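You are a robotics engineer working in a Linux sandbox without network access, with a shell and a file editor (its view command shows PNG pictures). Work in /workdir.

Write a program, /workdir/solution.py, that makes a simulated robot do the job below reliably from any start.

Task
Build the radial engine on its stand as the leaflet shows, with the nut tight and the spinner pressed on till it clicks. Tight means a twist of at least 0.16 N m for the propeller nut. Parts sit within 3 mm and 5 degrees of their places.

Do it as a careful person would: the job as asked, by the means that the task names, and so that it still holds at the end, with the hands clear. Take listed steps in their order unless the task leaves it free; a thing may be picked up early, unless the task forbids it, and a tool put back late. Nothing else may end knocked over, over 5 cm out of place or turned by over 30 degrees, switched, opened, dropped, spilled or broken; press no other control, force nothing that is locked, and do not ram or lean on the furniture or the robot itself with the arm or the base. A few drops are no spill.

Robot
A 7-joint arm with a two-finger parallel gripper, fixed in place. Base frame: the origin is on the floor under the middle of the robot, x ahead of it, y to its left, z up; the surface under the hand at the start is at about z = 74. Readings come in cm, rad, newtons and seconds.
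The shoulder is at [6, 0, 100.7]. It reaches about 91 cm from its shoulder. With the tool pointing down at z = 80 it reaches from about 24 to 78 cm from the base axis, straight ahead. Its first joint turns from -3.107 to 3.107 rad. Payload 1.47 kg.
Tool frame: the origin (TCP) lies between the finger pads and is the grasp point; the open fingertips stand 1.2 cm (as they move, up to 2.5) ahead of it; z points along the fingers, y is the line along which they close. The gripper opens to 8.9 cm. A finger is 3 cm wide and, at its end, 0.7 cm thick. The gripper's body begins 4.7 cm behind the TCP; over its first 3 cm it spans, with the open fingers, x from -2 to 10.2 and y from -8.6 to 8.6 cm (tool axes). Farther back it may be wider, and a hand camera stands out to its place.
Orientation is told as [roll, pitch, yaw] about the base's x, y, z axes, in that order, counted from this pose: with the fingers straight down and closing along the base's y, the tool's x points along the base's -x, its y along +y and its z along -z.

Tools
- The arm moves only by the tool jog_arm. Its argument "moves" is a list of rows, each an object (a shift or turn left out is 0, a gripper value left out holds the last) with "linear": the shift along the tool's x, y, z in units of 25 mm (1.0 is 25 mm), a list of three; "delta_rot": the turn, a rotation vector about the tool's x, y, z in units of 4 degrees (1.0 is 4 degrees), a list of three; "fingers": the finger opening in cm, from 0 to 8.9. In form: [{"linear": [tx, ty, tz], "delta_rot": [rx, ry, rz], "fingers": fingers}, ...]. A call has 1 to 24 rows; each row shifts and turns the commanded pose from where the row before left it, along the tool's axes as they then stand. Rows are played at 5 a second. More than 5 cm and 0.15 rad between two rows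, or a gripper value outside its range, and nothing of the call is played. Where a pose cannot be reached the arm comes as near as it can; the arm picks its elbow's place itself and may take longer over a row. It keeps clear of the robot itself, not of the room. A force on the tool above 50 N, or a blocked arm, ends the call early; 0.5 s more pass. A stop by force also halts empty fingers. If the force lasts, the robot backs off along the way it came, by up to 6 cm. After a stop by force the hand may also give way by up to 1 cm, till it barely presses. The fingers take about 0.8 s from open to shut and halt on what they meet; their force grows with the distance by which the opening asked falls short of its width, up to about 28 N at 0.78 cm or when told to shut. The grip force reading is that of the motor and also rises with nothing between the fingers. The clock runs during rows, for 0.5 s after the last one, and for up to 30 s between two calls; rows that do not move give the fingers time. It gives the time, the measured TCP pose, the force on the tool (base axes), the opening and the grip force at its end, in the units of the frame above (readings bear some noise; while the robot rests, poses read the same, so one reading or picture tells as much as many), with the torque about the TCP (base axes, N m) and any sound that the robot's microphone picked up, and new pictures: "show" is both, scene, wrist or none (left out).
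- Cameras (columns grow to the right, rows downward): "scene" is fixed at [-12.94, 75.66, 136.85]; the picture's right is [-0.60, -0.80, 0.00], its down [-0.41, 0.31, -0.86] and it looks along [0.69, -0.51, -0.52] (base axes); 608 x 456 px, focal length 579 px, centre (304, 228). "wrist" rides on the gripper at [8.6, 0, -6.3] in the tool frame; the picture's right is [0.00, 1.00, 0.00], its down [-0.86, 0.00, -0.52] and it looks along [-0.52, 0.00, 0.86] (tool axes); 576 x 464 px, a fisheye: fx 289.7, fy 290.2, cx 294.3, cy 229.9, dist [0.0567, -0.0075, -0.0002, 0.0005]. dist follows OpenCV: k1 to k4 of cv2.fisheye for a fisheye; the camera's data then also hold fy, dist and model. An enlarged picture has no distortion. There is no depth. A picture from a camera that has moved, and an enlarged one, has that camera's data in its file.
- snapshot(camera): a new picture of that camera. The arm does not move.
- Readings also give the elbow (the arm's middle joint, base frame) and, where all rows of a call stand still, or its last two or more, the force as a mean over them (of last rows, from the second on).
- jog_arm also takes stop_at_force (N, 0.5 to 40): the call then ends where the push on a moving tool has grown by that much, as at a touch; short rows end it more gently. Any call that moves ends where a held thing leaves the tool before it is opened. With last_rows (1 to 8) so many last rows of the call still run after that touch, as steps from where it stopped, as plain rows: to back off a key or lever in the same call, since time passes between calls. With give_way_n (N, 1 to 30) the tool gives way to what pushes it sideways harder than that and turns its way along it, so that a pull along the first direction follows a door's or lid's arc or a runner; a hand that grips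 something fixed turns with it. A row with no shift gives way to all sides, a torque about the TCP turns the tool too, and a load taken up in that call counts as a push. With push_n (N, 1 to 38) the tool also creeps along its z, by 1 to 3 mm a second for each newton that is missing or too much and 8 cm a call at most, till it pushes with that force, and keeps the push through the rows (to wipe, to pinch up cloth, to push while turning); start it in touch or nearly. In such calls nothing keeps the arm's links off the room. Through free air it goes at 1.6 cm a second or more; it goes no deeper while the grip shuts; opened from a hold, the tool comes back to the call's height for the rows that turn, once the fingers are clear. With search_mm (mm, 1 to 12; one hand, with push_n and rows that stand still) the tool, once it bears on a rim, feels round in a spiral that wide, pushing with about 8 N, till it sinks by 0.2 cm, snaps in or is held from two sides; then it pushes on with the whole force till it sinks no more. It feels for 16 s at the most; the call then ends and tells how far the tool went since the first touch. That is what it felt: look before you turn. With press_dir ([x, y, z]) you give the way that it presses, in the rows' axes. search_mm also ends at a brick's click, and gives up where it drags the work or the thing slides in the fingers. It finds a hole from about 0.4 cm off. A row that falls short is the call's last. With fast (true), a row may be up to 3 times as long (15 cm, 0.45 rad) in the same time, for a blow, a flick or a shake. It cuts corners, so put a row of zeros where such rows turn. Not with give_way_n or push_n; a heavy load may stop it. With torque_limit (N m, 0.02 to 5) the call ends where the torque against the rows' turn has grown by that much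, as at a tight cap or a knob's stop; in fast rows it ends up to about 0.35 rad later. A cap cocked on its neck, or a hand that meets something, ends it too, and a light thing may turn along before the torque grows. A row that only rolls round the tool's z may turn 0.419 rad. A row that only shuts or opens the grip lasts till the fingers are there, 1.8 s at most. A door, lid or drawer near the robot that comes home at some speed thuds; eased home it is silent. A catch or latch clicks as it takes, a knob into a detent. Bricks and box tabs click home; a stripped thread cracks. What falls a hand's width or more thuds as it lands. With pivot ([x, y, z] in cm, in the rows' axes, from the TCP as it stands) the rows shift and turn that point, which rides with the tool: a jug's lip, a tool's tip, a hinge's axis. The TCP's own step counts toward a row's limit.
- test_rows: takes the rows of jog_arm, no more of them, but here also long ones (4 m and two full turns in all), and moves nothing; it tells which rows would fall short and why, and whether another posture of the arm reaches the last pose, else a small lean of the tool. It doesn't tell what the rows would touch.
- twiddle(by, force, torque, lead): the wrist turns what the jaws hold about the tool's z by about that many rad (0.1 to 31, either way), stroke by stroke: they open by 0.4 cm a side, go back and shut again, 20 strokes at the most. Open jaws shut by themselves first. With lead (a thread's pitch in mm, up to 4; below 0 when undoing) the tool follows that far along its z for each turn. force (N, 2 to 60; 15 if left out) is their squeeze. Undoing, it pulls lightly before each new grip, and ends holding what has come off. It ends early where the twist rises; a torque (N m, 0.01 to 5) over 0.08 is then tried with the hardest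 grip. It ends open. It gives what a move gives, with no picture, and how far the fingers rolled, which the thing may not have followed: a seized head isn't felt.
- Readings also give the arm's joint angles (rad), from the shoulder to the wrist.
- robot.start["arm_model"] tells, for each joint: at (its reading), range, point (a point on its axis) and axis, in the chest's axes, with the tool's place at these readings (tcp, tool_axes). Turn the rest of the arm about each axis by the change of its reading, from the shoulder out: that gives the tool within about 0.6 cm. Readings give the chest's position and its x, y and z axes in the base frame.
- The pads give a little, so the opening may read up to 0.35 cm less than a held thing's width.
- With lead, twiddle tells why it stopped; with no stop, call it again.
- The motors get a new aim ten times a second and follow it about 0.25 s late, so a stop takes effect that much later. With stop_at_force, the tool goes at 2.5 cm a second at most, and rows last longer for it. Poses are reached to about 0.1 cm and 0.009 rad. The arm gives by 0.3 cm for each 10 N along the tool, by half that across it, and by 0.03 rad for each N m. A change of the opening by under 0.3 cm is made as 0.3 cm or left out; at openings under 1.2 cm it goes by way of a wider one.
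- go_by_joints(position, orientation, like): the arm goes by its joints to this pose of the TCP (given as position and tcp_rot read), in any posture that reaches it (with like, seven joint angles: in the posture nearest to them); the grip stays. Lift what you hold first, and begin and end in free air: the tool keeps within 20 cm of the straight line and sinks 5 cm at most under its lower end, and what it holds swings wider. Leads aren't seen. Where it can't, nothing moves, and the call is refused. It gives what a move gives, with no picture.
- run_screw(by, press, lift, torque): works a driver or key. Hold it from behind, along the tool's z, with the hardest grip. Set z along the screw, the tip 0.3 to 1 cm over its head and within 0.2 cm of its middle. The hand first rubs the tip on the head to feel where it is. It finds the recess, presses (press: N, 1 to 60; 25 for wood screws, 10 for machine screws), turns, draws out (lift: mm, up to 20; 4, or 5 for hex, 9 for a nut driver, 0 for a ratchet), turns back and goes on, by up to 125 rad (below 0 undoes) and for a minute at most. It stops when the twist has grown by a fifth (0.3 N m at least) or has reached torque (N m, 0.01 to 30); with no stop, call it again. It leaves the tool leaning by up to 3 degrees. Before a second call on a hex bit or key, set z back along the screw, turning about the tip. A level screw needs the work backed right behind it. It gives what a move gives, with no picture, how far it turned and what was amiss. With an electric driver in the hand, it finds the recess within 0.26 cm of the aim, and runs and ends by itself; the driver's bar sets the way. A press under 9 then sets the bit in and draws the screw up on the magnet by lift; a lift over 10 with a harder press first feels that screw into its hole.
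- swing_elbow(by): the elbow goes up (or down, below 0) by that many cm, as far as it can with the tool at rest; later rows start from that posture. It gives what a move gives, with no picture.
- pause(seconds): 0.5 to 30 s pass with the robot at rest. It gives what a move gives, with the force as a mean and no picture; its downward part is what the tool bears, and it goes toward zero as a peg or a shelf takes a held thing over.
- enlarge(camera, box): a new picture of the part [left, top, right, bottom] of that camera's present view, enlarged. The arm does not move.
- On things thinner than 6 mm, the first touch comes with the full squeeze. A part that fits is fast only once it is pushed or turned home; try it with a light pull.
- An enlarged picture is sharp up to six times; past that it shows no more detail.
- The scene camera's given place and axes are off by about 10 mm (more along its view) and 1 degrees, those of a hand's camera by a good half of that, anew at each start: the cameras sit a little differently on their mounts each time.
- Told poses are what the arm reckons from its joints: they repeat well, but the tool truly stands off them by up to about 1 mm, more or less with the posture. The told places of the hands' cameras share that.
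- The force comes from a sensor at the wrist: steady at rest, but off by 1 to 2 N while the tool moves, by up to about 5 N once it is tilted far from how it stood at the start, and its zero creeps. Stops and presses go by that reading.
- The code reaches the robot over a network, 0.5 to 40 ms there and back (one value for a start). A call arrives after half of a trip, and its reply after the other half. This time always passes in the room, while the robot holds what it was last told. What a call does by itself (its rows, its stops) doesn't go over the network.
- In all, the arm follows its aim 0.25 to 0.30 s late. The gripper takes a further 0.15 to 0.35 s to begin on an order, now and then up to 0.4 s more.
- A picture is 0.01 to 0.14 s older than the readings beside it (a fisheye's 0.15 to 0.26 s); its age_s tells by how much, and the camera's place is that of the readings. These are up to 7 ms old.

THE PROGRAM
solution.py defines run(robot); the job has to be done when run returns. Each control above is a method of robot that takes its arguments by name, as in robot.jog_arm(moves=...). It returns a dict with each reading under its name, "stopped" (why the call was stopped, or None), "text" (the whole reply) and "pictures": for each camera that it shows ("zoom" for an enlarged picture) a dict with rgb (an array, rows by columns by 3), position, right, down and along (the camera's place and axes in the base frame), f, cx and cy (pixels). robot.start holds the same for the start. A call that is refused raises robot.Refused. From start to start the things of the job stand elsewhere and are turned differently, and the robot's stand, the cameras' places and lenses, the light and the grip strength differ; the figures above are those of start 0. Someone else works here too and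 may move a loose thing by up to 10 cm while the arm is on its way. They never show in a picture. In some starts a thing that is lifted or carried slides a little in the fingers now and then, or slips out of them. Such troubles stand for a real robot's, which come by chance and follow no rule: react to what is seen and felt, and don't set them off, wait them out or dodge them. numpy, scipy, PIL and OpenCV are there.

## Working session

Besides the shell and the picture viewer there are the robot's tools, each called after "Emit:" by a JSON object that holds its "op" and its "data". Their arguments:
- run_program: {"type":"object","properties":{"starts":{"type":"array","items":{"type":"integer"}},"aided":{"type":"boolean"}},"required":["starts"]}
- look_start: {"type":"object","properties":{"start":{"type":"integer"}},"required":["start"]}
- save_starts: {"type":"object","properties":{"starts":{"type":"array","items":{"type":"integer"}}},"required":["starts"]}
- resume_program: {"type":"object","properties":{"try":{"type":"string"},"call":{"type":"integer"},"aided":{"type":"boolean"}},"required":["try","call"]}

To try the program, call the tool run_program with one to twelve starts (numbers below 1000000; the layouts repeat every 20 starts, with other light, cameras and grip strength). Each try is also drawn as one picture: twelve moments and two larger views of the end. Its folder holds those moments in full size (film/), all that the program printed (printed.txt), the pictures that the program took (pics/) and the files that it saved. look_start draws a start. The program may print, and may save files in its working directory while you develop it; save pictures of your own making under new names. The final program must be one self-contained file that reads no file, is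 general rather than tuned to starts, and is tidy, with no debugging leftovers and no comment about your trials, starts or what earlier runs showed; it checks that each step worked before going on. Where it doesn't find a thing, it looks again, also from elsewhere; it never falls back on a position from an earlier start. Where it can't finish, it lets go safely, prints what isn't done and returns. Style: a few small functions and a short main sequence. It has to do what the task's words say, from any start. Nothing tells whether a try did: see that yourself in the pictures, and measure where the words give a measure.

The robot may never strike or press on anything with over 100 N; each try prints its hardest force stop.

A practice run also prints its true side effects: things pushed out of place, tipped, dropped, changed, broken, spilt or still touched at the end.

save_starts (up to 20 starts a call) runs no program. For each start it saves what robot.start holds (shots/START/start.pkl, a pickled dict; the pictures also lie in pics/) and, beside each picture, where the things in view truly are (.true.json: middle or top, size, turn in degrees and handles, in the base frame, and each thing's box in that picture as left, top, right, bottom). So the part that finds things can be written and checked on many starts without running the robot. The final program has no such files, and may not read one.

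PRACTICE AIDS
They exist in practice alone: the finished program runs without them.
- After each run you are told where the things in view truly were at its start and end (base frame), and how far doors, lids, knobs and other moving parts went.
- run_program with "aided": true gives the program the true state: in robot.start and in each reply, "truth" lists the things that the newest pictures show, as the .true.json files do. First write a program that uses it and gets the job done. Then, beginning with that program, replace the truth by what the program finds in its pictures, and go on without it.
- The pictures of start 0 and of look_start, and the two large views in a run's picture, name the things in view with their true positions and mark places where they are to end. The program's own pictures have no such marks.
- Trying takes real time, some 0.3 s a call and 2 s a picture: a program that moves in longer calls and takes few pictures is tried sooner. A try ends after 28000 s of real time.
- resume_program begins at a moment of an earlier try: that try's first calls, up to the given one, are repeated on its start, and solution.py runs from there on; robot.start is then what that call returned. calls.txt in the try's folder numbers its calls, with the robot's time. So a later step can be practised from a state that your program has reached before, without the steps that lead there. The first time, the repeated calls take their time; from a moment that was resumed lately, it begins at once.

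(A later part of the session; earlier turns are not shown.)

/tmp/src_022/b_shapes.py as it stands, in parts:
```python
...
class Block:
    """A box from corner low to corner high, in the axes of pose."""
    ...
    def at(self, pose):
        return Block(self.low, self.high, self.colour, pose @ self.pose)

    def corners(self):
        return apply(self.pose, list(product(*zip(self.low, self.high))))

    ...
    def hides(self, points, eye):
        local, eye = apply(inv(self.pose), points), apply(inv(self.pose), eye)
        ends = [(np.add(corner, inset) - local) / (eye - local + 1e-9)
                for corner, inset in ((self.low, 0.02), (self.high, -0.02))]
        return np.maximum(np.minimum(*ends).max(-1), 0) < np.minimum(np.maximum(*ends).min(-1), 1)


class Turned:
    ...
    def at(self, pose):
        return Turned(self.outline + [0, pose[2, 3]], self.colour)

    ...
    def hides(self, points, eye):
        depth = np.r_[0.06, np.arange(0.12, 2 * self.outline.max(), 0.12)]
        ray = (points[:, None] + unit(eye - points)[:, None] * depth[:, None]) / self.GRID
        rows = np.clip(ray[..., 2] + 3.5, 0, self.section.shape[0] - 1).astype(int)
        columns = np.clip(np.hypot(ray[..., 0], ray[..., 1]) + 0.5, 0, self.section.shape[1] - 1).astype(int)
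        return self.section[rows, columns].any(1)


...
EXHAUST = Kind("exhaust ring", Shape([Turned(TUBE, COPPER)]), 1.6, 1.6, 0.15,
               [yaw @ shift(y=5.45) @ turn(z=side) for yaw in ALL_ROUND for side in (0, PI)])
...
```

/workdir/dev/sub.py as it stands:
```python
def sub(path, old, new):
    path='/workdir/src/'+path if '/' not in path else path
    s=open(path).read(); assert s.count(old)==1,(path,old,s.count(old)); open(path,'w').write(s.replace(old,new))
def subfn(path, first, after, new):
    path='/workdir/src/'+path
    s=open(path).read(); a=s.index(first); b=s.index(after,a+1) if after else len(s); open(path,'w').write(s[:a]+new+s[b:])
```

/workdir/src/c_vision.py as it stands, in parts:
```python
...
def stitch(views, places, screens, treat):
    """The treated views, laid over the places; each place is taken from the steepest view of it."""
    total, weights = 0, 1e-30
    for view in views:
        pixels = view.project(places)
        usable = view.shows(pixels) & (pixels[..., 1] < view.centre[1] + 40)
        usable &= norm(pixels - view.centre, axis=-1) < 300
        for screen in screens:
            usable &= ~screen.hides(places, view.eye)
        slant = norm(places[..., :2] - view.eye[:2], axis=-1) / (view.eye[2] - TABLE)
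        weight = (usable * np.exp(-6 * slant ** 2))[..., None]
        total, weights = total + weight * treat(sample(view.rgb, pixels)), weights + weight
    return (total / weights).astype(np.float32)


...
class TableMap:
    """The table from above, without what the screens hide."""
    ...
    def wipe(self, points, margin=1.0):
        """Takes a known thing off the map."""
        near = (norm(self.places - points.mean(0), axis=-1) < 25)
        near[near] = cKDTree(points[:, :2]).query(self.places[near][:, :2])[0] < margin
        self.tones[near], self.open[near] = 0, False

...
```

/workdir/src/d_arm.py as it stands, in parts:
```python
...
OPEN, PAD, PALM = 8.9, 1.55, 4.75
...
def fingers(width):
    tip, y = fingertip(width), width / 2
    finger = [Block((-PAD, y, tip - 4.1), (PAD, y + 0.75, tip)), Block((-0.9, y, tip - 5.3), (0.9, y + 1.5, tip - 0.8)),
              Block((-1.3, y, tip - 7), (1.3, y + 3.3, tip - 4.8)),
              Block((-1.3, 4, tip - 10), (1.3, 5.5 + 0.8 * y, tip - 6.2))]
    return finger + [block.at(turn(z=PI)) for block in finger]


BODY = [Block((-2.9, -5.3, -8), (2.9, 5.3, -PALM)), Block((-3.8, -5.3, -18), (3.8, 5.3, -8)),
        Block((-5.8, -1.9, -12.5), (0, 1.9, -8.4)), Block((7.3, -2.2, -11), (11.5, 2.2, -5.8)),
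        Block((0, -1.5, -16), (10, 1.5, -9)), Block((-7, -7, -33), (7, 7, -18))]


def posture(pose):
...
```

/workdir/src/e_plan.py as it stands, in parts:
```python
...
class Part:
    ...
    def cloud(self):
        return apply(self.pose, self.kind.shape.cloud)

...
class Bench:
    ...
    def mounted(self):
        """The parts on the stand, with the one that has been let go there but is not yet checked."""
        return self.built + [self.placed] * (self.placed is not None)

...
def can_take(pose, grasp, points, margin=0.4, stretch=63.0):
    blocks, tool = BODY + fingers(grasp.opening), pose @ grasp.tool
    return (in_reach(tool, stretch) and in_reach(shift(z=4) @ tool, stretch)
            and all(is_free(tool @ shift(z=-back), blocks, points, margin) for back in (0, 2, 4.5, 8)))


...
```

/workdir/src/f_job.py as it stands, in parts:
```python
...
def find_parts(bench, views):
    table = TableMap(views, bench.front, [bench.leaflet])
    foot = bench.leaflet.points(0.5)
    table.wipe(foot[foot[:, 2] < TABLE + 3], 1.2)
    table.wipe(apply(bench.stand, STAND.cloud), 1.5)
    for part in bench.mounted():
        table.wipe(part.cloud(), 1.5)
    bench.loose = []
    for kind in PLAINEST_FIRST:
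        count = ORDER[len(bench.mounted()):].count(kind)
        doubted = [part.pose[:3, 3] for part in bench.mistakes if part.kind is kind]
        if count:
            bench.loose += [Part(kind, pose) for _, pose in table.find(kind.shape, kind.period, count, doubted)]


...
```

View /workdir/v/a.png

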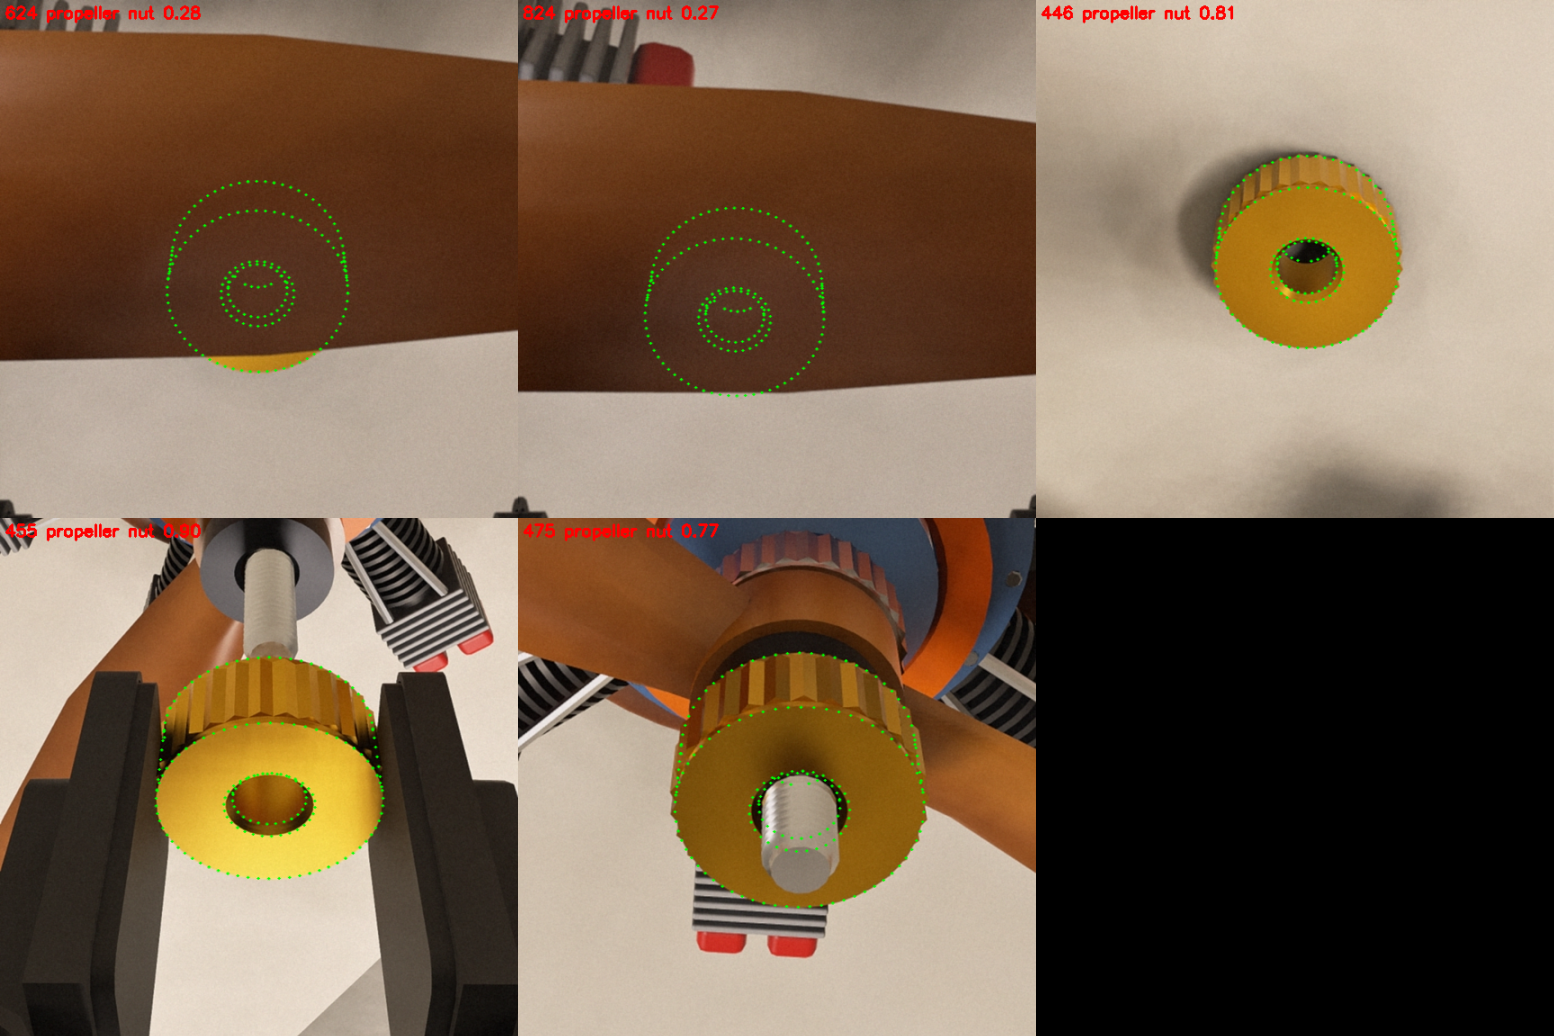

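```bash
cd /workdir/dev; python3 - <<'E'
from sub import *
sub('d_arm.py','''Block((-7, -7, -33), (7, 7, -18))]
''','''Block((-7, -7, -33), (7, 7, -18))]
SIGHT = Block((2.9, -1.5, -9), (7.3, 1.5, -PALM))  # the camera looks at what is to be taken through here
''')
sub('e_plan.py','''    blocks, tool = BODY + fingers(grasp.opening), pose @ grasp.tool
''','''    blocks, tool = BODY + [SIGHT] + fingers(grasp.opening), pose @ grasp.tool
''')
sub('b_shapes.py','''    def corners(self):''','''    def grown(self, margin):
        return Block(np.subtract(self.low, margin), np.add(self.high, margin), self.colour, self.pose)

    def corners(self):''')
sub('c_vision.py','''            usable &= ~screen.hides(places, view.eye)
''','''            usable[usable] = ~screen.hides(places[usable], view.eye)
''')
sub('f_job.py','''    table = TableMap(views, bench.front, [bench.leaflet])
    foot''','''    screens = [part.kind.shape.box.grown(0.5).at(part.pose) for part in bench.mounted() if part.kind is not EXHAUST]
    table = TableMap(views, bench.front, [bench.leaflet] + screens)
    foot''')
sub('f_job.py','''    for part in bench.mounted():
        table.wipe(part.cloud(), 1.5)
''','')
E
cd ..; bash dev/build.sh; cat dev/off.py | head -50; grep -h "TRUTH" runs/0[24][127]_*/log.txt | grep -oE "[a-z ]+\[[^]]*\]/[0-9]+" | awk -F/ '$2>3' | sort | uniq | head -20; grep -c "left the tool" runs/0[24][127]_*/log.txt | grep -v ":0"
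```

```text
import json,glob,os,sys,pickle
import numpy as np, cv2
from PIL import Image
sys.path.insert(0,'/workdir/dev')
def loadpic(path):
    d=json.load(open(path[:-4]+'.json'))
    for k in ('position','right','down','along','dist'):
        if k in d: d[k]=np.array(d[k],float)
    d['rgb']=np.array(Image.open(path).convert('RGB')); d['path']=path
    return d
def sheet(ims,cols,out,scale=1.0):
    ims=[cv2.resize(i,None,fx=scale,fy=scale,interpolation=cv2.INTER_AREA if scale<1 else cv2.INTER_CUBIC) for i in ims]
    h=max(i.shape[0] for i in ims); w=max(i.shape[1] for i in ims); rows=(len(ims)+cols-1)//cols
    M=np.zeros((h*rows,w*cols,3),np.uint8)
    for k,i in enumerate(ims): M[(k//cols)*h:(k//cols)*h+i.shape[0],(k%cols)*w:(k%cols)*w+i.shape[1]]=i
    Image.fromarray(M).save(out)
def dots(im,uv,col=(0,255,0),r=0.6):
    for u in uv:
        if np.all(np.abs(u)<5000): cv2.circle(im,(int(round(u[0]*16)),int(round(u[1]*16))),int(r*16),col,-1,cv2.LINE_AA,4)
    return im
  cylinder[23.9, 40.4, 76.7]/40
 propeller[21.0, 65.9, 75.8]/13
 propeller[21.6, 53.7, 77.7]/16
runs/021_start10/log.txt:2
runs/021_start9/log.txt:2
runs/022_start13/log.txt:2
runs/022_start6/log.txt:4
runs/027_start32/log.txt:4
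runs/027_start39/log.txt:2
runs/041_start44/log.txt:2
runs/041_start45/log.txt:2
runs/041_start48/log.txt:2
runs/041_start49/log.txt:2
runs/041_start50/log.txt:4
```

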